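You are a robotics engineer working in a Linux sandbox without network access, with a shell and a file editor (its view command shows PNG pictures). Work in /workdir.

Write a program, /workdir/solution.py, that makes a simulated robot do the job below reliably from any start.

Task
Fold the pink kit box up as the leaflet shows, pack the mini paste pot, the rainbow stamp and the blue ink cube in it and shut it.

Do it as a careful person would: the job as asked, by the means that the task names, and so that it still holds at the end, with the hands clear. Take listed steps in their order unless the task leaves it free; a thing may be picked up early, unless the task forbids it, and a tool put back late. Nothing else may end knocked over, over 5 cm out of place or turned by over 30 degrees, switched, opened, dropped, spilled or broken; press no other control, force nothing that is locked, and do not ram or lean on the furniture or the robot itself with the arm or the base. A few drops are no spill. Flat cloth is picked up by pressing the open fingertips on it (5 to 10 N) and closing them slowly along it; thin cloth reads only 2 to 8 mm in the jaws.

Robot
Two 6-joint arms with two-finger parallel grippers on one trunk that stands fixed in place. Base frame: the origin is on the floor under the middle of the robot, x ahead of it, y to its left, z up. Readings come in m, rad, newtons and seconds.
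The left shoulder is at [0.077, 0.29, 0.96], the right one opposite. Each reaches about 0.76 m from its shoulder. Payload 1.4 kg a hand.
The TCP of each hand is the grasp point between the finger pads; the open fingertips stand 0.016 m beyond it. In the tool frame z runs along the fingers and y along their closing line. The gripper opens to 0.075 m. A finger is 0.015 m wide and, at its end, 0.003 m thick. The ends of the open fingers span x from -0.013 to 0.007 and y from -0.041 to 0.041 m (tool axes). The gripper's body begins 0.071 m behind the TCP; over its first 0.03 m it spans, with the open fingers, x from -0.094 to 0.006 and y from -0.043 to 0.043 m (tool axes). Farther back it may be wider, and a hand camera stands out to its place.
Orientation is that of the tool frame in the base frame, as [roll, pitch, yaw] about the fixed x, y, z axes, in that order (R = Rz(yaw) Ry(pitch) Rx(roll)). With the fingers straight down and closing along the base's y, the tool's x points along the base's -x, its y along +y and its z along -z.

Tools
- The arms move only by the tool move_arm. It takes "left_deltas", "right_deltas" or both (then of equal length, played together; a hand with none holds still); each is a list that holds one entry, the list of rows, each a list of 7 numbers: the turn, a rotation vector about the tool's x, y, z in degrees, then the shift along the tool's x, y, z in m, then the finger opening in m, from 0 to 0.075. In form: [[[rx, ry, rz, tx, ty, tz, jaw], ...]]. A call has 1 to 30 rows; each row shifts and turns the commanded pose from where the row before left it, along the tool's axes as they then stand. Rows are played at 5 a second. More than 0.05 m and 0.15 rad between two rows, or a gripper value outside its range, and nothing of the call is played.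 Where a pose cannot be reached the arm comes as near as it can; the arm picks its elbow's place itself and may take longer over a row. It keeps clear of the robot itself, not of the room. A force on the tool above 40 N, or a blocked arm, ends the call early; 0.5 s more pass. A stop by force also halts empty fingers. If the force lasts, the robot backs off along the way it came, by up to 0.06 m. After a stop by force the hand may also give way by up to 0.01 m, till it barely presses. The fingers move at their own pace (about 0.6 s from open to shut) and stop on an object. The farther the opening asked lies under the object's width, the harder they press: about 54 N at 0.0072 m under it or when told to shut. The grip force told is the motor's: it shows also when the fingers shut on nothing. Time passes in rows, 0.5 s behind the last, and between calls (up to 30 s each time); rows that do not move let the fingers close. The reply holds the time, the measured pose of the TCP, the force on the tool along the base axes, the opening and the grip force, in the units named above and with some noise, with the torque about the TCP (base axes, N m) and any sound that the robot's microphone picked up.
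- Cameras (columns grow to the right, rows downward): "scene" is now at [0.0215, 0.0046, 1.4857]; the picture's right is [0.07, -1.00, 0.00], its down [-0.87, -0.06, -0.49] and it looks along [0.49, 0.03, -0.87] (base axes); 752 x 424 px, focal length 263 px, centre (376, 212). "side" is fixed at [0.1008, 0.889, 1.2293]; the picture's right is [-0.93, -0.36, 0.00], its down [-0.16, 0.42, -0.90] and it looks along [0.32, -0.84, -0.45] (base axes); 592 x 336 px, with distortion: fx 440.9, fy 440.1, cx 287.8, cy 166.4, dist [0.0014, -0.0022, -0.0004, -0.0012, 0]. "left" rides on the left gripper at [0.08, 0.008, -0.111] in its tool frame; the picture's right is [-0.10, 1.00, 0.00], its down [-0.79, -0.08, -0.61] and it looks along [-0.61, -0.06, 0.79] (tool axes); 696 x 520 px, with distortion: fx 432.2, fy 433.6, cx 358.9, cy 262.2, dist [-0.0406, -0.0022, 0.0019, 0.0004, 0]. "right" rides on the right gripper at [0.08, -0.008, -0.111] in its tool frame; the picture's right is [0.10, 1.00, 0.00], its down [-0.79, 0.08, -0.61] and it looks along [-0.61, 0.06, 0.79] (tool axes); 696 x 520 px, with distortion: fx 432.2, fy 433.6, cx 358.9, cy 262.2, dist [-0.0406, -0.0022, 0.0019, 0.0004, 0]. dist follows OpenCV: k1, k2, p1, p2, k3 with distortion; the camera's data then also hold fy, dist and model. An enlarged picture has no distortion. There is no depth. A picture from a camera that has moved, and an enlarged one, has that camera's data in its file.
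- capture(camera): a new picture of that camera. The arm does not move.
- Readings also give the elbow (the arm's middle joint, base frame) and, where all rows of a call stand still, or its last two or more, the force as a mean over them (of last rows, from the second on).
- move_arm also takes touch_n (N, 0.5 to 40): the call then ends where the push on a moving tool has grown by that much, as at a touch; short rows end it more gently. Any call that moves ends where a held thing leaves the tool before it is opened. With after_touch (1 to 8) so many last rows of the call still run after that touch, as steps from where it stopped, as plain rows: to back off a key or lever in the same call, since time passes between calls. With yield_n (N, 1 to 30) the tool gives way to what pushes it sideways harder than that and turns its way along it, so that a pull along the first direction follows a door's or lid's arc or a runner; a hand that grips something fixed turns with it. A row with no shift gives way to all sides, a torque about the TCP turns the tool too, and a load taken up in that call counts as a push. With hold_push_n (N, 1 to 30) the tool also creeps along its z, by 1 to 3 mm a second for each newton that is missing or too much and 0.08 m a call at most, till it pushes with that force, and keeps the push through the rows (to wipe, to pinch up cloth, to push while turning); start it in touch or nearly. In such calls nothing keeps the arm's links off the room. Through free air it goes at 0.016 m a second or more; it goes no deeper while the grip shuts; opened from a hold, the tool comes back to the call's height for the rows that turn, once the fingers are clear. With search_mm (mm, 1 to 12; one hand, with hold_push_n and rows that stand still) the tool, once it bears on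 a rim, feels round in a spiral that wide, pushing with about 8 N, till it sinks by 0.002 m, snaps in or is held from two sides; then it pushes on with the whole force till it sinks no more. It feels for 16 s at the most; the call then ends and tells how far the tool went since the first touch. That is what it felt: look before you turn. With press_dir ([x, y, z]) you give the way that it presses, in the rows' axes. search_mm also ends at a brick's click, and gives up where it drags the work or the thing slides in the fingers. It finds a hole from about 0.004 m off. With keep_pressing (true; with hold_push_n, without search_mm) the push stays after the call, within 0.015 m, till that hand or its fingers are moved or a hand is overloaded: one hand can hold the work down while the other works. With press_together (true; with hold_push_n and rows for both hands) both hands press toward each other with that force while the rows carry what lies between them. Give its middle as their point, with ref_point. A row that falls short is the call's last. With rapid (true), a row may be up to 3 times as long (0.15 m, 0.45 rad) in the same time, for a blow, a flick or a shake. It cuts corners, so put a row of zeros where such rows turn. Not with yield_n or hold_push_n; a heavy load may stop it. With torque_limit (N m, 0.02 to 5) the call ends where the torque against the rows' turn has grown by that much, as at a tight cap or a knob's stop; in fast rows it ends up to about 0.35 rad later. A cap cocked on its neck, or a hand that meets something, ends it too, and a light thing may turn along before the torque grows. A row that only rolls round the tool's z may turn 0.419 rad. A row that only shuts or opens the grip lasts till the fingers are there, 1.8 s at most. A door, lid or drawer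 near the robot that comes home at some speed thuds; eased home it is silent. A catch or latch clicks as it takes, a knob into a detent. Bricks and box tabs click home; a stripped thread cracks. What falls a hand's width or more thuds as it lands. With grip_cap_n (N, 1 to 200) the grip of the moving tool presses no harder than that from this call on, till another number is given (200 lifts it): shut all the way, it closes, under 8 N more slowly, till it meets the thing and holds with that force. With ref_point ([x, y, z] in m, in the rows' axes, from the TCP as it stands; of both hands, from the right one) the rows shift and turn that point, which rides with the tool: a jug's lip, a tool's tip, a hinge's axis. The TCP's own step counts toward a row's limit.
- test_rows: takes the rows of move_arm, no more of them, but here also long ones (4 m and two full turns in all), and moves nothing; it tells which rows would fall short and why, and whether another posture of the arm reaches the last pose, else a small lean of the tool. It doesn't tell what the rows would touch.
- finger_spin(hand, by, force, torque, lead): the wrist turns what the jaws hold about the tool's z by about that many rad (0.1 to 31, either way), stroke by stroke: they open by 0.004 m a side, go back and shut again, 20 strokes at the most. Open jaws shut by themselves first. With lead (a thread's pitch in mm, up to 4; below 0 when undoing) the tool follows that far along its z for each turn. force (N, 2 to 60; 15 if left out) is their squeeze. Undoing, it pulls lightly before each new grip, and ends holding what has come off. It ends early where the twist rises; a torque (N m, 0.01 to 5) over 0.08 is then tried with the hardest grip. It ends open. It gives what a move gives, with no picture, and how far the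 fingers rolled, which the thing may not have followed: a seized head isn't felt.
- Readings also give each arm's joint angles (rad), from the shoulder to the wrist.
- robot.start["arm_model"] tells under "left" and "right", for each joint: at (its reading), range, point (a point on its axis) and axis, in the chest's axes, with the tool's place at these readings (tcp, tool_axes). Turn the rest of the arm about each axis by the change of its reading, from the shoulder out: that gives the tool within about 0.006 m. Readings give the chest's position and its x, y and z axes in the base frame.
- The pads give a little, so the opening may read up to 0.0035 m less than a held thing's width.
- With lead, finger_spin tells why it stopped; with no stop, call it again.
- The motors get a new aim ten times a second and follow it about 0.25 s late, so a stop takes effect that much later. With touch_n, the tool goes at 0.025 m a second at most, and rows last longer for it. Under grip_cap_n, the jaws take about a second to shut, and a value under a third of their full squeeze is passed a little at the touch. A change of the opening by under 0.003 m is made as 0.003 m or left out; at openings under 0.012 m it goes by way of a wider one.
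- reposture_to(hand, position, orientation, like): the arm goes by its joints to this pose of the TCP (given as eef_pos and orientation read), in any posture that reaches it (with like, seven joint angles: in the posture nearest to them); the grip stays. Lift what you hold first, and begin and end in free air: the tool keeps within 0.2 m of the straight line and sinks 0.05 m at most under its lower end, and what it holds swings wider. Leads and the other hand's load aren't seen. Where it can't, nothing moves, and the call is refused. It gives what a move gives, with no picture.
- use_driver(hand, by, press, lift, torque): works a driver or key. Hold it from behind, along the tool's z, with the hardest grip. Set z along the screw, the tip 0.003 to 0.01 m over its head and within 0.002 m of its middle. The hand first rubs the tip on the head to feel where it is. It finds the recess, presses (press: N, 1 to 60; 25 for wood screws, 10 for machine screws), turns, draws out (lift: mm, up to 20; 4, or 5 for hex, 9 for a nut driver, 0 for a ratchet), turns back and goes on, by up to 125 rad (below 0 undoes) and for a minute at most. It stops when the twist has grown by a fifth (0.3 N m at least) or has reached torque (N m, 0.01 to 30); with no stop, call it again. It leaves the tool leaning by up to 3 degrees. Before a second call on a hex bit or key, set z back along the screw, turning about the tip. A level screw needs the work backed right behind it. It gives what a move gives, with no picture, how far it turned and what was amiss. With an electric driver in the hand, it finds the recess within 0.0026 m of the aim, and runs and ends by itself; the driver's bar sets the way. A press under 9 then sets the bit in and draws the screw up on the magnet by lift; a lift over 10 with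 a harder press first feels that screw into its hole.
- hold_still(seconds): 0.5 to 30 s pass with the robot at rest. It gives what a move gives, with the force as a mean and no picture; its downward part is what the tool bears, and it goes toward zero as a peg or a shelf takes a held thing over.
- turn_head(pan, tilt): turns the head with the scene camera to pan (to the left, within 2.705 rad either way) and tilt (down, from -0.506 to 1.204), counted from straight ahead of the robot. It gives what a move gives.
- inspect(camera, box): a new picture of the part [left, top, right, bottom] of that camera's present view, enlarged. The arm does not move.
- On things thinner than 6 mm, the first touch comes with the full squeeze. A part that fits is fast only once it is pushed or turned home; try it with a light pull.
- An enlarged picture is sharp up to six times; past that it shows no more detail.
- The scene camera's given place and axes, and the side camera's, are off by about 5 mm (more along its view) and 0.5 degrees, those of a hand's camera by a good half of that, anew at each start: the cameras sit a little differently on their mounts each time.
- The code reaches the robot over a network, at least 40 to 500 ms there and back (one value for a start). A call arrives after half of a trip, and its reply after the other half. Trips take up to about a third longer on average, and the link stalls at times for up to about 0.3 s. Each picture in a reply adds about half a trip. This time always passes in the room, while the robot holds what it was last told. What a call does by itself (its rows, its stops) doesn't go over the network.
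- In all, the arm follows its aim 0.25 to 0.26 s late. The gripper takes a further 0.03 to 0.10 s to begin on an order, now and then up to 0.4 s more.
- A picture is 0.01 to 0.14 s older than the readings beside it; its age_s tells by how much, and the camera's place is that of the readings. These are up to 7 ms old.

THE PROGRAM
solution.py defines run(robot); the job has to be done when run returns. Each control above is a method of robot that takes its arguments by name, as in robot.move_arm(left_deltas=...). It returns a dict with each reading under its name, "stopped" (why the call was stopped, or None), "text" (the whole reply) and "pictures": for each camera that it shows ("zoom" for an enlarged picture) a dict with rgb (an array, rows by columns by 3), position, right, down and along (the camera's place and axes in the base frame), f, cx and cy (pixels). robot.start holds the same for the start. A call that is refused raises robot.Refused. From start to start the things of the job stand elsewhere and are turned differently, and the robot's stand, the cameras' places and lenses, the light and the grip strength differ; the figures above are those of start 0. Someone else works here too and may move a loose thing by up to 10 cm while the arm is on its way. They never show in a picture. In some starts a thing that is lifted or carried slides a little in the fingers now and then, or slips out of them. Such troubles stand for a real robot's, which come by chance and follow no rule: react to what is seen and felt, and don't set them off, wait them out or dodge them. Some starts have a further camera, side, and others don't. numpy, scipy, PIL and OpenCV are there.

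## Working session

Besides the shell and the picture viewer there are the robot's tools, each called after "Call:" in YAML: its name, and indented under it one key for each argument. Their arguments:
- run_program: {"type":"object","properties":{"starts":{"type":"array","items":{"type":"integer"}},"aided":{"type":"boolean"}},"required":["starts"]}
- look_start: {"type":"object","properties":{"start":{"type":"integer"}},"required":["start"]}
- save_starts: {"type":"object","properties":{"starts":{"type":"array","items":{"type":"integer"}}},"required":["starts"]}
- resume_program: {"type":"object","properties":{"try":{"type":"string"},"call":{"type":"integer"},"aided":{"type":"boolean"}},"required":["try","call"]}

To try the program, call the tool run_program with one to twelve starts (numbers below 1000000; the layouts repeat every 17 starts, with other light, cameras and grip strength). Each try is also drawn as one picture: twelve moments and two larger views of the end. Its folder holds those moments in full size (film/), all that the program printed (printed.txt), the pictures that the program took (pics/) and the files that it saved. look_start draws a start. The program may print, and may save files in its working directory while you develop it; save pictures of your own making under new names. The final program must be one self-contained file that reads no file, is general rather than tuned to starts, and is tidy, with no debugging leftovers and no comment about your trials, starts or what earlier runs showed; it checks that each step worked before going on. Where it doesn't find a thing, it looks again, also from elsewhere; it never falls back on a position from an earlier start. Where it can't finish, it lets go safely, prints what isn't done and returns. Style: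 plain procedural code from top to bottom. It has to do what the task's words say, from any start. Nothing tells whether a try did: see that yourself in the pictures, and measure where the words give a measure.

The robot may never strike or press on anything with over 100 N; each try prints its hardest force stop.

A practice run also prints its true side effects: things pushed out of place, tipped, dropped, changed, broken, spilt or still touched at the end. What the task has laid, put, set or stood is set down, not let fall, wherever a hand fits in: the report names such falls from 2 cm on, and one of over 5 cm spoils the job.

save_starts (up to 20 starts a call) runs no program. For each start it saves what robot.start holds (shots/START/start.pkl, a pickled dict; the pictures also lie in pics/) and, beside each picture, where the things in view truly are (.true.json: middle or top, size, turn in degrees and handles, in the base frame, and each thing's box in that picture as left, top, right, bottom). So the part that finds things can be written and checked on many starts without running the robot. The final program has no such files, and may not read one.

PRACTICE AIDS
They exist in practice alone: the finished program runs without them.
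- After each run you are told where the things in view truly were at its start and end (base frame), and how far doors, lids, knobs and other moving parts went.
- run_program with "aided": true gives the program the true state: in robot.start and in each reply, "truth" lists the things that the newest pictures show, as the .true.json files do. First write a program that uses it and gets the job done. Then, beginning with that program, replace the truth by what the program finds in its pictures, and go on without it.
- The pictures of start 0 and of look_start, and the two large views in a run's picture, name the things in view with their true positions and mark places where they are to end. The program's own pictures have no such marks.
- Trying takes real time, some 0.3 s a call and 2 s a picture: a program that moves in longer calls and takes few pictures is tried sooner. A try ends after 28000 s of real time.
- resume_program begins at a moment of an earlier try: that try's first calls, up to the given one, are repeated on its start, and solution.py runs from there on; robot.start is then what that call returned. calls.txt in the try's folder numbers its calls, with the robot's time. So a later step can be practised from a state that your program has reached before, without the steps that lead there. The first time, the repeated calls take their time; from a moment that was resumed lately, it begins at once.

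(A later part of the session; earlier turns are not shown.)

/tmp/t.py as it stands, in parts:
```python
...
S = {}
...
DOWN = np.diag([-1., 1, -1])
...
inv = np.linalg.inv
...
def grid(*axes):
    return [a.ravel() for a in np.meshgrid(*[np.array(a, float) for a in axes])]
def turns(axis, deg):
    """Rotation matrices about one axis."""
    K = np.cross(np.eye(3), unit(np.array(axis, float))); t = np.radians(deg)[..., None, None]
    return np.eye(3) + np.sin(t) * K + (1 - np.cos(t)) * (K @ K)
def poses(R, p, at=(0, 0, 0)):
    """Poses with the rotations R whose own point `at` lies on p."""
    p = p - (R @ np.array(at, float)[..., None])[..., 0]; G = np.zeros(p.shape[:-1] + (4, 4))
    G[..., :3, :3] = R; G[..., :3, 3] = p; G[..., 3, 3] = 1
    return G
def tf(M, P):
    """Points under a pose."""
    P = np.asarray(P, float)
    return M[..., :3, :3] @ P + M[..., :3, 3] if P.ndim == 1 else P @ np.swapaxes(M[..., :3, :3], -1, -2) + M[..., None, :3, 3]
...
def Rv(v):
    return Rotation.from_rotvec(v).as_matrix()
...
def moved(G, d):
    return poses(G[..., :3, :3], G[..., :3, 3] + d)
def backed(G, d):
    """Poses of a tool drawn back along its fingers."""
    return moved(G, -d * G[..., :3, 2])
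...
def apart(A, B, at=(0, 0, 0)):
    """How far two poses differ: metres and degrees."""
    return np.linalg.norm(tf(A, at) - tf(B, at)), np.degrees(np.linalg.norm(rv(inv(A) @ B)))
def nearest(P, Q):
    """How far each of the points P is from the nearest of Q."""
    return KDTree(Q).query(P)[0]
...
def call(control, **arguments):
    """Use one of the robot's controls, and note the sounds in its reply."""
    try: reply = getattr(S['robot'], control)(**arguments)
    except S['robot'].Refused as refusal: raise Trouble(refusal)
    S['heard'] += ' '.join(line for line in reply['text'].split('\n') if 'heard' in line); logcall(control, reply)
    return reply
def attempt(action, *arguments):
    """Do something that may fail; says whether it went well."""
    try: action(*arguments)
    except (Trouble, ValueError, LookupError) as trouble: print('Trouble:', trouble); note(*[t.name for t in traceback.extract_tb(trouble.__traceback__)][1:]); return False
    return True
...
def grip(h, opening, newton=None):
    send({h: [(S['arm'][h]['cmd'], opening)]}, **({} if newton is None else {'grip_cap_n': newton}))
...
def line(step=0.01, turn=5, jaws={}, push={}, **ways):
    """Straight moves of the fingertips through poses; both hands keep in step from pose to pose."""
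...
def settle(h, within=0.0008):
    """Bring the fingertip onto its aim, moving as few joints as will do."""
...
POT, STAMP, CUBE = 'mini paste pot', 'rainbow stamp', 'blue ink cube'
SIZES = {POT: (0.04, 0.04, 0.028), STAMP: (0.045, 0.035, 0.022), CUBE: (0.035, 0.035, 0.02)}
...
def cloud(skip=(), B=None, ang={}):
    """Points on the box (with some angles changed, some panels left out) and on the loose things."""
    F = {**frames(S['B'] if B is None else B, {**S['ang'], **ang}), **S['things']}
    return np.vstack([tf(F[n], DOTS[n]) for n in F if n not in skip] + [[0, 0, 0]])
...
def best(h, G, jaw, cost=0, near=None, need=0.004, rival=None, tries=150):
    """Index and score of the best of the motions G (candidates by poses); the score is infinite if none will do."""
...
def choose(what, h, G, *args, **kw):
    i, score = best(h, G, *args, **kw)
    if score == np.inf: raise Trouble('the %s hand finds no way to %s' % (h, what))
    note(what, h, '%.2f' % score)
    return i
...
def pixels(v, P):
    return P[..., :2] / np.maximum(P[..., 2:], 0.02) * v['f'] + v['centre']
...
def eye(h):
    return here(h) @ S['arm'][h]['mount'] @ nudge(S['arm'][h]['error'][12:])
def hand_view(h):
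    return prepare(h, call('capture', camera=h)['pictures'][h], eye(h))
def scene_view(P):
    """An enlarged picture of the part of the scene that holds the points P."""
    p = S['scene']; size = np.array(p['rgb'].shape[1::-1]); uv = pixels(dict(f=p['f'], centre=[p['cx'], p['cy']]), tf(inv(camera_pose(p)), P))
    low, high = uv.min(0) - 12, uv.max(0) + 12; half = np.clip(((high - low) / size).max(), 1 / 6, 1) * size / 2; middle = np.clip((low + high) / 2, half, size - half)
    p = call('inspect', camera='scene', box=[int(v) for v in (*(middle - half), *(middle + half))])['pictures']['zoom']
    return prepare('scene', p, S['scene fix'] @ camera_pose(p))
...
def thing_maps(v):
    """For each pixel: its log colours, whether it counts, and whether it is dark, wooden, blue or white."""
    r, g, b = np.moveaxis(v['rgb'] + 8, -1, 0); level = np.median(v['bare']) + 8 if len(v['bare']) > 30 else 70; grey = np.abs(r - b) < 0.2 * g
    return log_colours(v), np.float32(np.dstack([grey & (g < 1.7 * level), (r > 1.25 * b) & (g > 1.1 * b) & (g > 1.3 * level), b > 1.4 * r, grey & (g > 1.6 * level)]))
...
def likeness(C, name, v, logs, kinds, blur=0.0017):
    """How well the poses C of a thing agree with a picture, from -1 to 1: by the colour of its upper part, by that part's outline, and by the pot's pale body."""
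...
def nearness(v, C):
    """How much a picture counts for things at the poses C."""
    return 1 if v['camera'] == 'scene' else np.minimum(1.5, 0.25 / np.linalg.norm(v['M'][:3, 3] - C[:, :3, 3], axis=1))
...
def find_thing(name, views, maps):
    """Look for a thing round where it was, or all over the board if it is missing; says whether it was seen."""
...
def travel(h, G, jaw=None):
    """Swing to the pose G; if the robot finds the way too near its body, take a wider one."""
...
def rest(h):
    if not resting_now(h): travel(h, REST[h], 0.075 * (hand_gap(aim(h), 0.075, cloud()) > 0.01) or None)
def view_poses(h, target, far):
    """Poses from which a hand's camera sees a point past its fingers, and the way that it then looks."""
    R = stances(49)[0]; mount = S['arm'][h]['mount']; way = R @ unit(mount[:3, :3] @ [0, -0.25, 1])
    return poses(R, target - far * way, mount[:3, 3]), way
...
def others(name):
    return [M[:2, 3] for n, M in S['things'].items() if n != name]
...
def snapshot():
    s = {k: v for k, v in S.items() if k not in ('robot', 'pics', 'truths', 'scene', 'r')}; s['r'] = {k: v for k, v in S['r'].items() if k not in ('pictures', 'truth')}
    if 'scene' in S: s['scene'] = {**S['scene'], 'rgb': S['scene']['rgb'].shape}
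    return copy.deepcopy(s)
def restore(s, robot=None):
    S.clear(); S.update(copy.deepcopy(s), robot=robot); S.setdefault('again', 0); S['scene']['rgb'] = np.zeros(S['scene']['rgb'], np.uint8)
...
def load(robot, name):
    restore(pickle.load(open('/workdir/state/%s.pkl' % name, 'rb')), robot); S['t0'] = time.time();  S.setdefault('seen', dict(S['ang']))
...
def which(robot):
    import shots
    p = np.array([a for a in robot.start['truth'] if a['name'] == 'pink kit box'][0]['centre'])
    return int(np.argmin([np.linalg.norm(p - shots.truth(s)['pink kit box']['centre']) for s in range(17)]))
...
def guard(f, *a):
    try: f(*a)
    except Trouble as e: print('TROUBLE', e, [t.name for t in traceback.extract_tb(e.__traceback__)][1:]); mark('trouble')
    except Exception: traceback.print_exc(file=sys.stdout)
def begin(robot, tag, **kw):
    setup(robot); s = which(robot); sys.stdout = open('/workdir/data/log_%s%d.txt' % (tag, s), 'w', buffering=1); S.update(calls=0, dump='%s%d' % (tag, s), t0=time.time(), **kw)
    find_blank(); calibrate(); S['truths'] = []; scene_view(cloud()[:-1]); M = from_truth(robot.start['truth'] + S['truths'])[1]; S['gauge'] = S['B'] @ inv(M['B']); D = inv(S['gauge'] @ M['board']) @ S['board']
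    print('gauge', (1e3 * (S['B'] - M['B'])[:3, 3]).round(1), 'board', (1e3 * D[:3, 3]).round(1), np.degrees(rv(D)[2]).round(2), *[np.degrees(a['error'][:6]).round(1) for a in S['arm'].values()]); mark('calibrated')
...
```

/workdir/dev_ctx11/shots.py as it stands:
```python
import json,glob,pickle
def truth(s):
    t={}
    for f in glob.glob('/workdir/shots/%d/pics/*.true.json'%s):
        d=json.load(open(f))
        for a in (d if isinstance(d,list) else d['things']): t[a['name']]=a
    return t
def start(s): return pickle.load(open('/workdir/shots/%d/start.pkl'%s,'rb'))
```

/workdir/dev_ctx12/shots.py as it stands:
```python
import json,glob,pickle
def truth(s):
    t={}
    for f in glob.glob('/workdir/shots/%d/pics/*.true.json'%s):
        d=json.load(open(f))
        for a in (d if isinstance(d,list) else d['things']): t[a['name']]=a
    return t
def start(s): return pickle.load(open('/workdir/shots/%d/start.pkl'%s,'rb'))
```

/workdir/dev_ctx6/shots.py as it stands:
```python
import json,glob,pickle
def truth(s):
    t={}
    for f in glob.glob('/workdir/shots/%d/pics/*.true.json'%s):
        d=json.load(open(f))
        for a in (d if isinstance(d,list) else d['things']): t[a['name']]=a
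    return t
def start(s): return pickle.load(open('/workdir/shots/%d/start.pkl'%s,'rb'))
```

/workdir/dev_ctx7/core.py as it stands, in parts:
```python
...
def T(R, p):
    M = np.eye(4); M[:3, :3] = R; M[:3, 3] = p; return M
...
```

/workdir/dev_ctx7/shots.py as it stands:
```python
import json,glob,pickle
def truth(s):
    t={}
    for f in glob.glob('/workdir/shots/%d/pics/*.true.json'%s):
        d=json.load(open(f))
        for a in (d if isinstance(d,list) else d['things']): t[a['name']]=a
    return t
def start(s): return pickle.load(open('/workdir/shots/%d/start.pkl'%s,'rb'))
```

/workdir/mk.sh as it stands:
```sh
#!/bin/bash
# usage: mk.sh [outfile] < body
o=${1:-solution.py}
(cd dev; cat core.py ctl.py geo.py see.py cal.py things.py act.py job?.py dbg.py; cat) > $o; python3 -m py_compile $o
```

```bash
cd /workdir; cat > dev/tip.txt <<'E'
def truth_of(name):
    S['truths']=[]; call('capture',camera='scene'); S['pics']=[]
    t=[a for a in S['truths'] if a['name']==name]
    if not t:
        for h in H: call('capture',camera=h)
        t=[a for a in S['truths'] if a['name']==name]
    return t[-1]
def turn_over(name, axis, rng):
    h='right'; t=truth_of(name); c=tf(S['gauge'],t['centre']); R0=S['R'][name]; a=R0[:,axis]*[1,1,0]; yaw=np.degrees(np.arctan2(a[1],a[0]))-90
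    S['things'][name]=poses(np.eye(3),np.r_[c[:2],S['board'][2,3]]); near=cloud([name])
    flip,lean=grid([0,180],[-42,42]); R=turns(Z,yaw+flip)@turns(Y,lean)@DOWN; G=poses(R,np.r_[c[:2],max(c[2],S['board'][2,3]+0.013)]+0*R[:,0],[-0.001,0,0.006]); G=np.stack([moved(G,0.07*Z),backed(G,0.045),G],1)
    found=[]
    for i in range(4):
        s=best(h,G[i:i+1],0.07,0,near,0.002)[1]
        if s==np.inf: continue
        u,v,w=grid(np.arange(-0.1,0.13,0.04),np.arange(-0.34,-0.05,0.04),np.arange(0,360,30)); P=tf(S['board'],np.c_[u,v,0*u+0.028]); k=nearest(P[:,:2],others(name))>0.09
        Q=poses(turns(Z,w[k])@turns(Y,-lean[i])@DOWN,P[k],[-0.001,0,0.006]); Q=np.stack([moved(Q,0.06*Z),Q],1); j,s2=best(h,Q,0.06,2*rng.random(len(Q)),near,0.004)
        sign=np.sign(lean[i])*np.sign(R[i][:,1]@R0[:,axis])
        if s2<np.inf and S['sign'].get((name,axis),sign)==sign: found.append((s+s2,i,Q[j],sign))
    s,i,Q,S['sign'][name,axis]=min(found,key=lambda f:f[0]); G=G[i]
    travel(h,G[1],0.07); dump(name,h); line(right=G[2],step=0.007); settle(h,0.002); grip(h,0,15); line(right=G[0],step=0.015); del S['things'][name]
    travel(h,Q[0]); line(right=Q[1]); grip(h,0.07,200); line(right=Q[0]); Rn=Q[1,:3,:3]@G[2,:3,:3].T@R0; k=np.abs(Rn[2]).argmax(); up=Rn[:,k]*np.sign(Rn[2,k]); S['R'][name]=Rv(np.cross(up,Z))@Rn
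    S['things'][name]=poses(np.eye(3),np.r_[tf(Q[1],[0,0,0.006])[:2],S['board'][2,3]]); rest(h); dump(name,*H); attempt(far_look,name)
def far_look(name):
    G,way=view_poses('right',S['things'][name][:3,3],0.3); cost=10*np.abs(0.85+way[:,2])+np.random.random(len(G))
    travel('right',G[choose('look','right',G[:,None],0.075,cost,need=0.03)],0.075); dump(name,'right'); rest('right')
def dump(name,*hands):
    S['pics']=[]; S['truths']=[]; whole=tf(S['board'],np.c_[tuple(grid([-0.2,0.2],[-0.42,0.2],[0]))]); prior=snapshot()
    views=[scene_view(np.vstack([cloud()[:-1],whole]))]+[hand_view(h) for h in hands]; t={a['name']:a for a in S['truths'] if a['name'] in SIZES}
    for p in S['pics']: p['png']=cv2.imencode('.png',p.pop('rgb'))[1]
    print('dump',S['calls'],name,t.get(name),S['R'][name][2].round(1))
    pickle.dump(dict(pics=S['pics'],prior=prior,hands=hands,t=t,name=name),open('/workdir/data/%s_%04d.pkl'%(S['dump'],S['calls']),'wb'))
def run(robot):
    def go():
        begin(robot,'k'); rng=np.random.default_rng(which(robot)); S['sign']={}
        S['R']={n:turns(Z,truth_of(n)['yaw']) for n in SIZES}
        for n in SIZES: S['things'][n]=poses(S['R'][n],np.r_[truth_of(n)['centre'][:2],S['board'][2,3]])
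        for n,axis in [(CUBE,which(robot)%2)]*3+[(STAMP,which(robot)//2%2)]*3+[(POT,0)]*3: attempt(turn_over,n,axis,rng); attempt(rest,'right')
    guard(go)
E
./mk.sh < dev/tip.txt; mkdir -p keep; cp data/h15_00[5-9]*.pkl data/h12_00[5-9]*.pkl data/h16_00[5-9]*.pkl keep/
```

```text
(no output)
```

Call:
run_program:
  starts: [39,42,53,54]
  aided: true

```text
start 39: the program ran to its end; ended at 199 s after 96 calls; force stops 0; side effects: none; picture: runs/063_start39/film.png
truly, at the start (base frame, m): pink kit box middle [0.432, 0.108, 0.739], turned 0.0 degrees; mini paste pot middle [0.266, -0.178, 0.749], turned -130.0 degrees; pink kit box inside top [0.432, 0.11, 0.74], turned 0.0 degrees; rainbow stamp middle [0.534, -0.234, 0.749], turned 17.0 degrees; blue ink cube middle [0.327, -0.089, 0.748], turned 0.0 degrees; pink kit box left side middle [0.325, 0.108, 0.739], turned to -0.0 degrees (shut 90.0, open 0.0); pink kit box left back ear middle [0.324, 0.218, 0.739], turned to 0.0 degrees (shut 90.0, open 0.0); pink kit box left front ear middle [0.325, -0.004, 0.739], turned to -0.0 degrees (shut 90.0, open 0.0); pink kit box inner wall middle [0.432, -0.059, 0.739], turned to -0.0 degrees (shut 90.0, open 0.0); black project board middle [0.437, 0.12, 0.734], turned -90.0 degrees; pink kit box wall top middle [0.432, -0.031, 0.739], turned to -0.0 degrees (shut 90.0, open 0.0); pink kit box back wall middle [0.431, 0.219, 0.739], turned to -0.0 degrees (shut 90.0, open 0.0); pink kit box front wall middle [0.432, -0.002, 0.739], turned to -0.0 degrees (shut 90.0, open 0.0); pink kit box left lid wing middle [0.332, 0.329, 0.739], turned to 0.0 degrees (shut 90.0, open 0.0); pink kit box right side middle [0.539, 0.109, 0.739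], turned to -0.0 degrees (shut 90.0, open 0.0); pink kit box right front ear middle [0.539, -0.002, 0.739], turned to -0.0 degrees (shut 90.0, open 0.0)
truly, at the end (base frame, m): pink kit box middle [0.432, 0.108, 0.739], turned 0.0 degrees; mini paste pot middle [0.266, -0.178, 0.749], turned -130.0 degrees; pink kit box inside top [0.432, 0.11, 0.74], turned 0.0 degrees; rainbow stamp middle [0.42, -0.15, 0.755], turned -1.0 degrees; blue ink cube middle [0.327, -0.089, 0.748], turned 0.0 degrees; pink kit box left lid wing middle [0.332, 0.329, 0.739], turned to 0.0 degrees (shut 90.0, open 0.0); pink kit box lid flap middle [0.43, 0.429, 0.739], turned to 0.0 degrees (shut 90.0, open 0.0); pink kit box lid middle [0.431, 0.326, 0.739], turned to 0.0 degrees (shut 90.0, open 0.0); pink kit box left back ear middle [0.324, 0.218, 0.739], turned to 0.0 degrees (shut 90.0, open 0.0); pink kit box inner wall middle [0.432, -0.059, 0.739], turned to -0.0 degrees (shut 90.0, open 0.0); pink kit box back wall middle [0.431, 0.219, 0.739], turned to -0.0 degrees (shut 90.0, open 0.0); red ribbon reel middle [0.55, -0.37, 0.739], turned -90.0 degrees; pink kit box left front ear middle [0.325, -0.004, 0.739], turned to -0.0 degrees (shut 90.0, open 0.0); pink kit box wall top middle [0.432, -0.031, 0.739], turned to -0.0 degrees (shut 90.0, open 0.0); pink kit box right lid wing middle [0.529, 0.33, 0.739], turned to 0.0 degrees (shut 90.0, open 0.0); pink kit box front wall middle [0.432, -0.002, 0.739], turned to -0.0 degrees (shut 90.0, open 0.0)
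truly, parts that move: pink kit box left side turns from 90 (shut) to 0 (open) degrees: -0 at the start, -0 to -0 on the way, -0 at the end; pink kit box left back ear turns from 90 (shut) to 0 (open) degrees: 0 at the start, 0 to 0 on the way, 0 at the end; pink kit box left front ear turns from 90 (shut) to 0 (open) degrees: -0 at the start, -0 to -0 on the way, -0 at the end; pink kit box inner wall turns from 90 (shut) to 0 (open) degrees: -0 at the start, -0 to -0 on the way, -0 at the end; pink kit box wall top turns from 90 (shut) to 0 (open) degrees: -0 at the start, -0 to -0 on the way, -0 at the end; pink kit box back wall turns from 90 (shut) to 0 (open) degrees: -0 at the start, -0 to -0 on the way, -0 at the end; pink kit box front wall turns from 90 (shut) to 0 (open) degrees: -0 at the start, -0 to -0 on the way, -0 at the end; pink kit box left lid wing turns from 90 (shut) to 0 (open) degrees: 0 at the start, 0 to 0 on the way, 0 at the end

start 42: the program ran to its end; ended at 264 s after 138 calls; force stops 0; side effects: none; picture: runs/063_start42/film.png
truly, at the start (base frame, m): pink kit box middle [0.353, 0.126, 0.739], turned 2.0 degrees; mini paste pot middle [0.311, -0.266, 0.752], turned -171.0 degrees; pink kit box inside top [0.353, 0.127, 0.74], turned 2.0 degrees; rainbow stamp middle [0.412, -0.153, 0.749], turned 85.0 degrees; blue ink cube middle [0.52, -0.101, 0.748], turned -49.0 degrees; pink kit box left side middle [0.246, 0.122, 0.739], turned to -0.0 degrees (shut 90.0, open 0.0); pink kit box left front ear middle [0.25, 0.011, 0.739], turned to -0.0 degrees (shut 90.0, open 0.0); pink kit box front wall middle [0.357, 0.015, 0.739], turned to -0.0 degrees (shut 90.0, open 0.0); pink kit box wall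 top middle [0.357, -0.013, 0.739], turned to -0.0 degrees (shut 90.0, open 0.0); black project board middle [0.38, 0.102, 0.734], turned -89.0 degrees; pink kit box inner wall middle [0.358, -0.041, 0.739], turned to 0.0 degrees (shut 90.0, open 0.0); pink kit box left back ear middle [0.243, 0.232, 0.739], turned to 0.0 degrees (shut 90.0, open 0.0); pink kit box back wall middle [0.35, 0.236, 0.739], turned to -0.0 degrees (shut 90.0, open 0.0); pink kit box right side middle [0.46, 0.129, 0.739], turned to -0.0 degrees (shut 90.0, open 0.0); pink kit box right front ear middle [0.463, 0.017, 0.739], turned to -0.0 degrees (shut 90.0, open 0.0); pink kit box right back ear middle [0.457, 0.239, 0.739], turned to 0.0 degrees (shut 90.0, open 0.0)
truly, at the end (base frame, m): pink kit box middle [0.353, 0.126, 0.739], turned 2.0 degrees; mini paste pot middle [0.4, -0.206, 0.758], turned 60.0 degrees; pink kit box inside top [0.353, 0.127, 0.74], turned 2.0 degrees; rainbow stamp middle [0.487, -0.146, 0.749], turned -2.0 degrees; blue ink cube middle [0.443, -0.001, 0.757], turned -156.0 degrees; pink kit box lid flap middle [0.344, 0.446, 0.739], turned to 0.0 degrees (shut 90.0, open 0.0); pink kit box left lid wing middle [0.248, 0.344, 0.739], turned to 0.0 degrees (shut 90.0, open 0.0); pink kit box lid middle [0.347, 0.343, 0.739], turned to -0.0 degrees (shut 90.0, open 0.0); pink kit box left back ear middle [0.243, 0.232, 0.739], turned to 0.0 degrees (shut 90.0, open 0.0); pink kit box right lid wing middle [0.445, 0.35, 0.739], turned to 0.0 degrees (shut 90.0, open 0.0); pink kit box back wall middle [0.35, 0.236, 0.739], turned to 0.0 degrees (shut 90.0, open 0.0); red ribbon reel middle [0.5, -0.37, 0.739], turned -90.0 degrees; pink kit box inner wall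 middle [0.358, -0.041, 0.739], turned to -0.0 degrees (shut 90.0, open 0.0); pink kit box wall top middle [0.357, -0.013, 0.739], turned to 0.0 degrees (shut 90.0, open 0.0); pink kit box right back ear middle [0.457, 0.239, 0.739], turned to 0.0 degrees (shut 90.0, open 0.0); pink kit box left front ear middle [0.25, 0.011, 0.739], turned to 0.0 degrees (shut 90.0, open 0.0)
truly, parts that move: pink kit box left side turns from 90 (shut) to 0 (open) degrees: -0 at the start, -0 to -0 on the way, -0 at the end; pink kit box left front ear turns from 90 (shut) to 0 (open) degrees: -0 at the start, -0 to -0 on the way, 0 at the end; pink kit box front wall turns from 90 (shut) to 0 (open) degrees: -0 at the start, -0 to -0 on the way, -0 at the end; pink kit box wall top turns from 90 (shut) to 0 (open) degrees: -0 at the start, -0 to -0 on the way, 0 at the end; pink kit box inner wall turns from 90 (shut) to 0 (open) degrees: 0 at the start, 0 to 0 on the way, -0 at the end; pink kit box left back ear turns from 90 (shut) to 0 (open) degrees: 0 at the start, 0 to 0 on the way, 0 at the end; pink kit box back wall turns from 90 (shut) to 0 (open) degrees: -0 at the start, -0 to -0 on the way, 0 at the end; pink kit box right side turns from 90 (shut) to 0 (open) degrees: -0 at the start, -0 to -0 on the way, 0 at the end

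start 53: the program ran to its end; ended at 270 s after 114 calls; force stops 0; side effects: none; picture: runs/063_start53/film.png
truly, at the start (base frame, m): pink kit box middle [0.35, 0.104, 0.739], turned 47.0 degrees; mini paste pot middle [0.586, 0.061, 0.752], turned -40.0 degrees; pink kit box inside top [0.349, 0.105, 0.74], turned 47.0 degrees; rainbow stamp middle [0.41, -0.118, 0.749], turned 60.0 degrees; blue ink cube middle [0.599, -0.055, 0.748], turned 25.0 degrees; pink kit box back wall middle [0.268, 0.179, 0.739], turned to -0.0 degrees (shut 90.0, open 0.0); black project board middle [0.345, 0.115, 0.734], turned -43.0 degrees; pink kit box right back ear middle [0.341, 0.257, 0.739], turned to 0.0 degrees (shut 90.0, open 0.0); pink kit box left back ear middle [0.196, 0.1, 0.739], turned to 0.0 degrees (shut 90.0, open 0.0); pink kit box right side middle [0.422, 0.183, 0.739], turned to -0.0 degrees (shut 90.0, open 0.0); pink kit box lid middle [0.19, 0.251, 0.739], turned to 0.0 degrees (shut 90.0, open 0.0); pink kit box left side middle [0.277, 0.025, 0.739], turned to -0.0 degrees (shut 90.0, open 0.0); pink kit box right lid wing middle [0.253, 0.326, 0.739], turned to 0.0 degrees (shut 90.0, open 0.0); pink kit box left lid wing middle [0.12, 0.182, 0.739], turned to 0.0 degrees (shut 90.0, open 0.0); pink kit box front wall middle [0.431, 0.029, 0.739], turned to -0.0 degrees (shut 90.0, open 0.0); pink kit box right front ear middle [0.504, 0.107, 0.739], turned to -0.0 degrees (shut 90.0, open 0.0)
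truly, at the end (base frame, m): pink kit box middle [0.35, 0.104, 0.739], turned 47.0 degrees; mini paste pot middle [0.383, -0.056, 0.76], turned -150.0 degrees; pink kit box inside top [0.349, 0.105, 0.74], turned 47.0 degrees; rainbow stamp middle [0.525, -0.131, 0.76], turned -90.0 degrees; blue ink cube middle [0.599, -0.055, 0.748], turned 25.0 degrees; pink kit box right lid wing middle [0.253, 0.326, 0.739], turned to 0.0 degrees (shut 90.0, open 0.0); pink kit box lid flap middle [0.114, 0.321, 0.739], turned to 0.0 degrees (shut 90.0, open 0.0); shut purple tin middle [0.085, 0.552, 0.74], turned -33.0 degrees; shut green tin middle [0.164, 0.624, 0.74], turned -40.0 degrees; pink kit box lid middle [0.19, 0.251, 0.739], turned to 0.0 degrees (shut 90.0, open 0.0); pink kit box right back ear middle [0.341, 0.257, 0.739], turned to 0.0 degrees (shut 90.0, open 0.0); shut orange tin middle [0.082, 0.636, 0.74], turned -65.0 degrees; pink kit box left front ear middle [0.359, -0.05, 0.739], turned to -0.0 degrees (shut 90.0, open 0.0); pink kit box back wall middle [0.268, 0.179, 0.739], turned to -0.0 degrees (shut 90.0, open 0.0); pink kit box left lid wing middle [0.12, 0.182, 0.739], turned to 0.0 degrees (shut 90.0, open 0.0); box leaflet middle [0.586, 0.327, 0.863], turned -45.0 degrees
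truly, parts that move: pink kit box back wall turns from 90 (shut) to 0 (open) degrees: -0 at the start, -0 to -0 on the way, -0 at the end; pink kit box right back ear turns from 90 (shut) to 0 (open) degrees: 0 at the start, 0 to 0 on the way, 0 at the end; pink kit box left back ear turns from 90 (shut) to 0 (open) degrees: 0 at the start, 0 to 0 on the way, 0 at the end; pink kit box right side turns from 90 (shut) to 0 (open) degrees: -0 at the start, -0 to -0 on the way, 0 at the end; pink kit box lid turns from 90 (shut) to 0 (open) degrees: 0 at the start, 0 to 0 on the way, 0 at the end; pink kit box left side turns from 90 (shut) to 0 (open) degrees: -0 at the start, -0 to -0 on the way, 0 at the end; pink kit box right lid wing turns from 90 (shut) to 0 (open) degrees: 0 at the start, 0 to 0 on the way, 0 at the end; pink kit box left lid wing turns from 90 (shut) to 0 (open) degrees: 0 at the start, 0 to 0 on the way, 0 at the end

start 54: the program ran to its end; ended at 330 s after 155 calls; force stops 0; side effects: none; picture: runs/063_start54/film.png
truly, at the start (base frame, m): pink kit box middle [0.316, 0.126, 0.739], turned 47.0 degrees; mini paste pot middle [0.592, 0.071, 0.752], turned 122.0 degrees; pink kit box inside top [0.315, 0.126, 0.74], turned 47.0 degrees; rainbow stamp middle [0.503, -0.172, 0.749], turned -53.0 degrees; blue ink cube middle [0.369, -0.13, 0.748], turned -122.0 degrees; pink kit box right side middle [0.389, 0.203, 0.739], turned to -0.0 degrees (shut 90.0, open 0.0); black project board middle [0.311, 0.137, 0.734], turned -43.0 degrees; pink kit box right back ear middle [0.309, 0.279, 0.739], turned to 0.0 degrees (shut 90.0, open 0.0); pink kit box back wall middle [0.235, 0.202, 0.739], turned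 to -0.0 degrees (shut 90.0, open 0.0); pink kit box right front ear middle [0.47, 0.127, 0.739], turned to -0.0 degrees (shut 90.0, open 0.0); pink kit box front wall middle [0.396, 0.05, 0.739], turned to -0.0 degrees (shut 90.0, open 0.0); pink kit box left side middle [0.242, 0.048, 0.739], turned to -0.0 degrees (shut 90.0, open 0.0); pink kit box wall top middle [0.417, 0.03, 0.739], turned to -0.0 degrees (shut 90.0, open 0.0); pink kit box left back ear middle [0.163, 0.124, 0.739], turned to 0.0 degrees (shut 90.0, open 0.0); pink kit box right lid wing middle [0.222, 0.349, 0.739], turned to 0.0 degrees (shut 90.0, open 0.0); pink kit box lid middle [0.158, 0.275, 0.739], turned to 0.0 degrees (shut 90.0, open 0.0)
truly, at the end (base frame, m): pink kit box middle [0.316, 0.126, 0.739], turned 47.0 degrees; mini paste pot middle [0.345, -0.037, 0.76], turned 30.0 degrees; pink kit box inside top [0.315, 0.126, 0.74], turned 47.0 degrees; rainbow stamp middle [0.518, -0.14, 0.76], turned -92.0 degrees; blue ink cube middle [0.428, 0.0, 0.757], turned -68.0 degrees; pink kit box right lid wing middle [0.222, 0.349, 0.739], turned to 0.0 degrees (shut 90.0, open 0.0); pink kit box right back ear middle [0.309, 0.279, 0.739], turned to 0.0 degrees (shut 90.0, open 0.0); pink kit box lid middle [0.158, 0.275, 0.739], turned to -0.0 degrees (shut 90.0, open 0.0); pink kit box lid flap middle [0.083, 0.346, 0.739], turned to 0.0 degrees (shut 90.0, open 0.0); shut green tin middle [0.164, 0.624, 0.74], turned -40.0 degrees; pink kit box back wall middle [0.235, 0.202, 0.739], turned to 0.0 degrees (shut 90.0, open 0.0); pink kit box left front ear middle [0.323, -0.029, 0.739], turned to -0.0 degrees (shut 90.0, open 0.0); pink kit box right side middle [0.389, 0.203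, 0.739], turned to -0.0 degrees (shut 90.0, open 0.0); pink kit box left lid wing middle [0.087, 0.207, 0.739], turned to 0.0 degrees (shut 90.0, open 0.0); black project board middle [0.311, 0.137, 0.734], turned -43.0 degrees; pink kit box left back ear middle [0.163, 0.124, 0.739], turned to 0.0 degrees (shut 90.0, open 0.0)
truly, parts that move: pink kit box right side turns from 90 (shut) to 0 (open) degrees: -0 at the start, -0 to -0 on the way, -0 at the end; pink kit box right back ear turns from 90 (shut) to 0 (open) degrees: 0 at the start, 0 to 0 on the way, 0 at the end; pink kit box back wall turns from 90 (shut) to 0 (open) degrees: -0 at the start, -0 to -0 on the way, 0 at the end; pink kit box right front ear turns from 90 (shut) to 0 (open) degrees: -0 at the start, -0 to -0 on the way, -0 at the end; pink kit box front wall turns from 90 (shut) to 0 (open) degrees: -0 at the start, -0 to -0 on the way, -0 at the end; pink kit box left side turns from 90 (shut) to 0 (open) degrees: -0 at the start, -0 to -0 on the way, 0 at the end; pink kit box wall top turns from 90 (shut) to 0 (open) degrees: -0 at the start, -0 to -0 on the way, 0 at the end; pink kit box left back ear turns from 90 (shut) to 0 (open) degrees: 0 at the start, 0 to 0 on the way, 0 at the end
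```

```bash
cd /workdir; cat > dev/kk.txt <<'E'
import glob
def kcases(pat='k*'):
    for f in sorted(glob.glob('/workdir/data/%s_*.pkl' % pat)):
        d = pickle.load(open(f, 'rb')); restore(d['prior']); pics=list(d['pics'])
        for p in pics: p['rgb'] = cv2.imdecode(p['png'], 1)
        globals()['call'] = lambda control, camera, **k: dict(pictures={camera if control == 'capture' else 'zoom': pics.pop(0)})
        yield f.split('/')[-1][:-4], d, [scene_view(cloud()[:-1])]+[hand_view(h) for h in d['hands']]
E
(cat dev/kk.txt; cat <<'E'
T=[]
for f,d,views in kcases():
    n=d['name']
    if n not in d['t'] or len(d['hands'])>1: continue
    t=d['t'][n]; c=tf(S['gauge'],t['centre']); v=views[-1]; P=tf(inv(v['M']),c); uv=pixels(v,P); w=int(0.04*v['f']/P[2])
    if t['tilt']<20 : continue
    im=cv2.resize(cv2.getRectSubPix(np.uint8(np.clip(v['rgb'],0,255)),(2*w,2*w),tuple(map(float,uv))),(130,130)); cv2.putText(im,'%s %d'%(f,t['tilt']),(0,10),0,0.35,(255,0,0)); T.append(im)
print(len(T)); T+=[0*T[0]]*(-len(T)%10); cv2.imwrite('/tmp/a.png',np.vstack([np.hstack(T[i:i+10]) for i in range(0,len(T),10)])[...,::-1])
E
) | ./mk.sh /tmp/t.py; OMP_NUM_THREADS=1 python3 /tmp/t.py; grep -h "^dump" data/log_k3.txt | cut -c1-200 | sed -n '2p;5p;14p'
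```

```text
dump 81 blue ink cube {'name': 'blue ink cube', 'centre': [0.428, 0.0, 0.757], 'size': [0.035, 0.035, 0.02], 'yaw': -64.0, 'tilt': 90, 'foot_top_z': [0.74, 0.775]} [1. 0. 0.]
dump 106 rainbow stamp {'name': 'rainbow stamp', 'centre': [0.472, -0.121, 0.749], 'size': [0.045, 0.035, 0.022], 'yaw': -52.0, 'tilt': 0, 'foot_top_z': [0.738, 0.76]} [-1. -0.  0.]Traceback (most recent call last):
  File "/tmp/t.py", line 1436, in <module>
    n=d['name']
      ~^^^^^^^^
KeyError: 'name'
```

View /tmp/a.png

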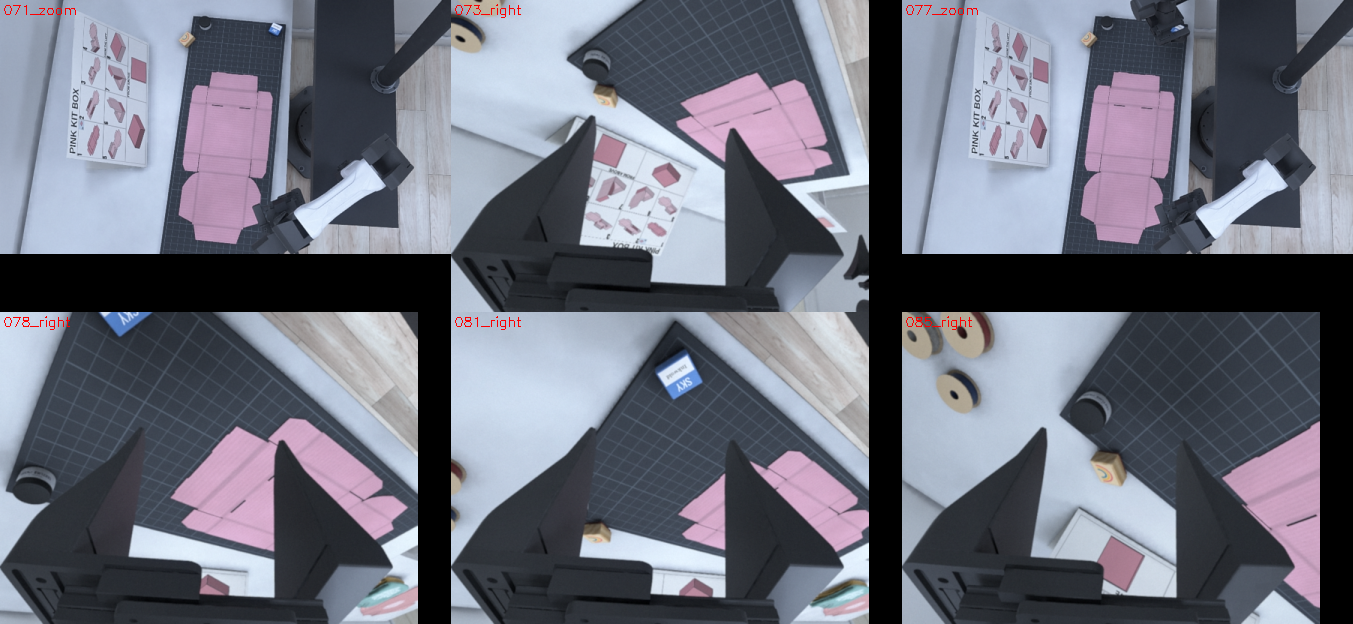

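```bash
cd /workdir; sed -i "s/d = pickle.load(open(f, 'rb')); restore(d\['prior'\]); pics=list(d\['pics'\])/d = pickle.load(open(f, 'rb'))\n        if pat[0]=='k' and 'name' not in d: continue\n        restore(d['prior']); pics=list(d['pics'])/" dev/kk.txt; cat > dev/kv.txt <<'E'
T=[]
for f,d,views in kcases():
    n=d['name']
    if n not in d['t'] or len(d['hands'])>1: continue
    t=d['t'][n]; c=tf(S['gauge'],t['centre']); v=views[-1]; P=tf(inv(v['M']),c); uv=pixels(v,P); w=int(0.04*v['f']/P[2])
    if t['tilt']<20 : continue
    im=cv2.resize(cv2.getRectSubPix(np.uint8(np.clip(v['rgb'],0,255)),(2*w,2*w),tuple(map(float,uv))),(130,130)); cv2.putText(im,'%s %d'%(f,t['tilt']),(0,10),0,0.35,(255,0,0)); T.append(im)
print(len(T)); T+=[0*T[0]]*(-len(T)%10); cv2.imwrite('/tmp/a.png',np.vstack([np.hstack(T[i:i+10]) for i in range(0,len(T),10)])[...,::-1])
E
cat dev/kk.txt dev/kv.txt | ./mk.sh /tmp/t.py; OMP_NUM_THREADS=1 python3 /tmp/t.py; grep -h -A1 "^Trouble" data/log_k[0-9].txt | cut -c1-100 | sort | uniq -c
```

```text
9
     10 --
     26 Trouble: min() iterable argument is empty
     26 turn_over
```

View /tmp/a.png

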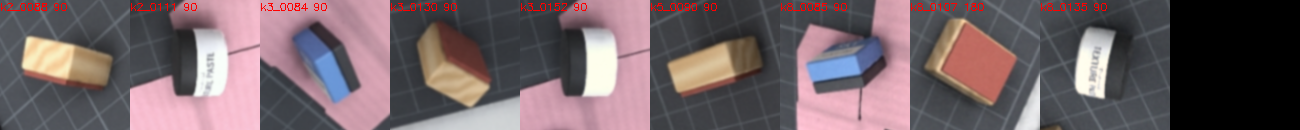

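```bash
cd /workdir; grep -l thud data/log_*.txt runs/*/printed.txt | tr '\n' ' '; (cat dev/kk.txt; cat <<'E'
T=[]
for pat in ('h15','h12'):
  for k,(f,d,views) in enumerate(kcases(pat)):
    if k>7: break
    if STAMP not in d['M'] or 'gauge' not in d['prior']: continue
    maps=[thing_maps(v) for v in views]; t=d['M'][STAMP]; S['missing'].add(STAMP); S['things'].pop(STAMP,None); find_thing(STAMP,views,maps); s,C=S['dbg']
    print(f,'%.2f'%s,'err %.0f'%(1e3*apart(C,t)[0]),tf(inv(S['board']),t[:3,3]).round(3),['%.2f*%.1f'%(likeness(C[None],STAMP,v,*m)[0],np.mean(nearness(v,C[None]))) for v,m in zip(views,maps)],[int(np.median(v['bare'])) for v in views])
    for v,m in list(zip(views,maps))[:2]:
        P=tf(inv(v['M']),tf(C,0.011*Z)); uv=pixels(v,P); w=int(0.04*v['f']/P[2]); crop=lambda im: cv2.resize(cv2.getRectSubPix(np.uint8(np.clip(im,0,255)),(2*w,2*w),tuple(map(float,uv))),(110,110))
        if k in (2,3,4): T+=[crop(v['rgb']),crop(np.dstack([m[1][...,1],m[0][...,3]*0.5,m[1][...,0]*0.5])*255)]
T+=[0*T[0]]*(-len(T)%12); cv2.imwrite('/tmp/a.png',np.vstack([np.hstack(T[i:i+12]) for i in range(0,len(T),12)])[...,::-1])
E
) | ./mk.sh /tmp/t.py; OMP_NUM_THREADS=1 python3 /tmp/t.py
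```

```text
data/log_h16.txt h15_0062 0.11 err 267 [ 0.167 -0.3   -0.002] ['0.05*1.0', '0.09*0.7'] [63, 68]
h15_0065 0.21 err 6 [ 0.167 -0.3   -0.002] ['0.08*1.0', '0.24*0.5'] [63, 70]
h15_0068 0.57 err 6 [ 0.167 -0.3   -0.002] ['0.30*1.0', '0.38*0.7'] [62, 61]
h15_0071 0.67 err 7 [ 0.167 -0.3   -0.002] ['0.30*1.0', '0.51*0.7'] [62, 70]
h15_0074 0.13 err 195 [ 0.167 -0.3   -0.002] ['0.05*1.0', '0.10*0.8'] [63, 63]
h15_0078 0.15 err 425 [ 0.167 -0.3   -0.002] ['0.03*1.0', '0.17*0.8'] [64, 72]
h15_0081 0.19 err 652 [ 0.167 -0.3   -0.002] ['0.03*1.0', '0.17*0.9'] [63, 81]
h12_0064 0.10 err 575 [ 0.1   -0.222  0.   ] ['0.10*1.0', '0.00*0.3'] [85, 72]
h12_0067 0.10 err 356 [ 0.1   -0.222  0.   ] ['0.10*1.0', '0.00*0.4'] [85, 69]
h12_0070 0.11 err 592 [ 0.1   -0.222  0.   ] ['0.11*1.0', '0.00*0.3'] [85, 67]
h12_0073 0.11 err 213 [ 0.1   -0.222  0.   ] ['0.01*1.0', '0.14*0.7'] [86, 75]
h12_0076 0.17 err 130 [ 0.1   -0.222  0.   ] ['0.02*1.0', '0.18*0.8'] [84, 65]
h12_0080 0.17 err 363 [ 0.1   -0.222  0.   ] ['0.01*1.0', '0.20*0.8'] [84, 85]
h12_0083 0.11 err 570 [ 0.1   -0.222  0.   ] ['0.00*1.0', '0.13*0.9'] [85, 61]
```

View /tmp/a.png

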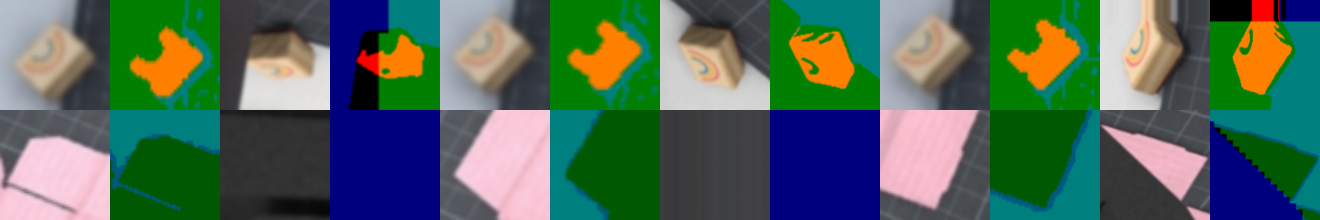

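```bash
cd /workdir; (cat dev/kk.txt; cat <<'E'
T=[]
for pat in ('h12',):
  for k,(f,d,views) in enumerate(kcases(pat)):
    if k>6: break
    if STAMP not in d['M'] or 'gauge' not in d['prior']: continue
    maps=[thing_maps(v) for v in views]; C=t=d['M'][STAMP]
    print(f,t[:3,3],['%.2f*%.1f'%(likeness(C[None],STAMP,v,*m)[0],np.mean(nearness(v,C[None]))) for v,m in zip(views,maps)],S['balance'])
    for v,m in list(zip(views,maps))[:2]:
        P=tf(inv(v['M']),tf(C,0.011*Z)); uv=pixels(v,P); w=int(0.04*v['f']/P[2]); crop=lambda im: cv2.resize(cv2.getRectSubPix(np.uint8(np.clip(im,0,255)),(2*w,2*w),tuple(map(float,uv))),(110,110))
        T+=[crop(v['rgb']),crop(np.dstack([m[1][...,1],m[0][...,3]*0.5,m[1][...,0]*0.5])*255)]
        if k==3: print(T[-2][40:75:6,55])
T+=[0*T[0]]*(-len(T)%12); cv2.imwrite('/tmp/a.png',np.vstack([np.hstack(T[i:i+12]) for i in range(0,len(T),12)])[...,::-1])
E
) | ./mk.sh /tmp/t.py; OMP_NUM_THREADS=1 python3 /tmp/t.py | cut -c1-250
```

```text
h12_0064 [ 0.5733 -0.1345  0.7365] ['-0.14*1.0', '0.37*0.6'] {'scene': array([0.9868, 1.    , 0.9636], dtype=float32), 'left': array([0.9673, 1.    , 1.0048], dtype=float32), 'right': array([0.9733, 1.    , 0.9845], dtype=float32)}
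h12_0067 [ 0.5733 -0.1345  0.7365] ['-0.29*1.0', '0.32*0.5'] {'scene': array([0.9868, 1.    , 0.9636], dtype=float32), 'left': array([0.9673, 1.    , 1.0048], dtype=float32), 'right': array([0.9733, 1.    , 0.9845], dtype=float32)}
h12_0070 [ 0.5733 -0.1345  0.7365] ['-0.24*1.0', '0.33*0.7'] {'scene': array([0.9868, 1.    , 0.9636], dtype=float32), 'left': array([0.9673, 1.    , 1.0048], dtype=float32), 'right': array([0.9733, 1.    , 0.9845], dtype=float32)}
[[235 228 160]
 [204 218 175]
 [208 219 174]
 [237 229 159]
 [236 197 154]
 [244 225 190]]
[[ 94  75  53]
 [224 201 166]
 [221 210 181]
 [162 187 178]
 [188 192 167]
 [242 195 149]]
h12_0073 [ 0.5733 -0.1345  0.7365] ['0.00*1.0', '0.14*0.8'] {'scene': array([0.9868, 1.    , 0.9636], dtype=float32), 'left': array([0.9673, 1.    , 1.0048], dtype=float32), 'right': array([0.9733, 1.    , 0.9845], dtype=float32)}
h12_0076 [ 0.5733 -0.1345  0.7365] ['-0.31*1.0', '0.00*0.8'] {'scene': array([0.9868, 1.    , 0.9636], dtype=float32), 'left': array([0.9673, 1.    , 1.0048], dtype=float32), 'right': array([0.9733, 1.    , 0.9845], dtype=float32)}
h12_0080 [ 0.5733 -0.1345  0.7365] ['-0.21*1.0', '0.10*0.5'] {'scene': array([0.9868, 1.    , 0.9636], dtype=float32), 'left': array([0.9673, 1.    , 1.0048], dtype=float32), 'right': array([0.9733, 1.    , 0.9845], dtype=float32)}
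```

View /tmp/a.png

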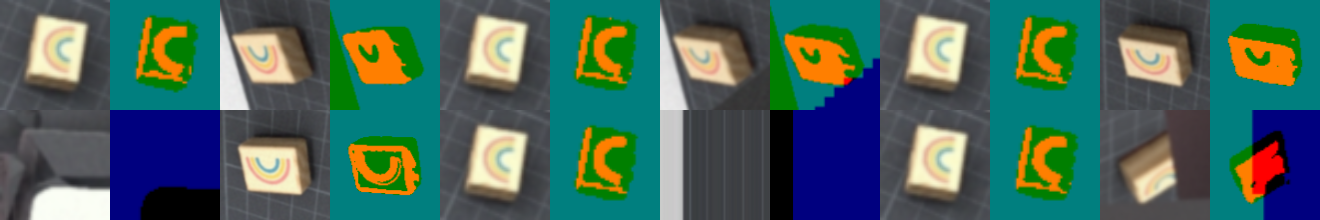

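```bash
cd /workdir; nproc; free -g | head -2; ls data/*.pkl | sed 's/.*\///; s/_.*//' | sort | uniq -c | awk '{printf "%s:%s ", $2, $1}'; grep -n "SIZES\|\['things'\]\|TOPS\|missing" dev/{core,ctl,geo,see,cal,act,job1,job3,job4,job5}.py | cut -c1-60
```

```text
2
               total        used        free      shared  buff/cache   available
Mem:               3           0           3           0           0           3
cal:3 calm:3 errs.pkl:1 f5:49 g0:49 g1:2 g10:56 g12:54 g15:53 g2:37 g6:2 g8:57 h0:50 h10:51 h12:81 h14:53 h15:85 h16:107 h5:55 h7:54 h8:63 k2:7 k3:13 k5:4 k8:10 dev/ctl.py:12:    S.update(robot=robot, arm={h: make_arm(rob
dev/geo.py:40:    return S['things'][name] if name in SIZES 
dev/geo.py:56:SIZES = {POT: (0.04, 0.04, 0.028), STAMP: (0.0
dev/geo.py:59:    return (turns(Z, np.arange(0, 360, 22.5)) 
dev/geo.py:60:DOTS.update({name: np.vstack([samples(rim(name
dev/geo.py:67:    F = {**frames(S['B'] if B is None else B, 
dev/see.py:41:    for name, thing in S['things'].items(): hi
dev/cal.py:24:    for name, thing in S['things'].items(): S[
dev/act.py:71:    if name in SIZES and name not in seen: S['
dev/job1.py:91:    P = tf(inv(B), [M[:3, 3] for M in S['thin
dev/job1.py:139:    for name in SIZES:
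dev/job5.py:60:        if S['missing']: find_missing()
dev/job5.py:83:            ('pack the pot, the stamp and the
```

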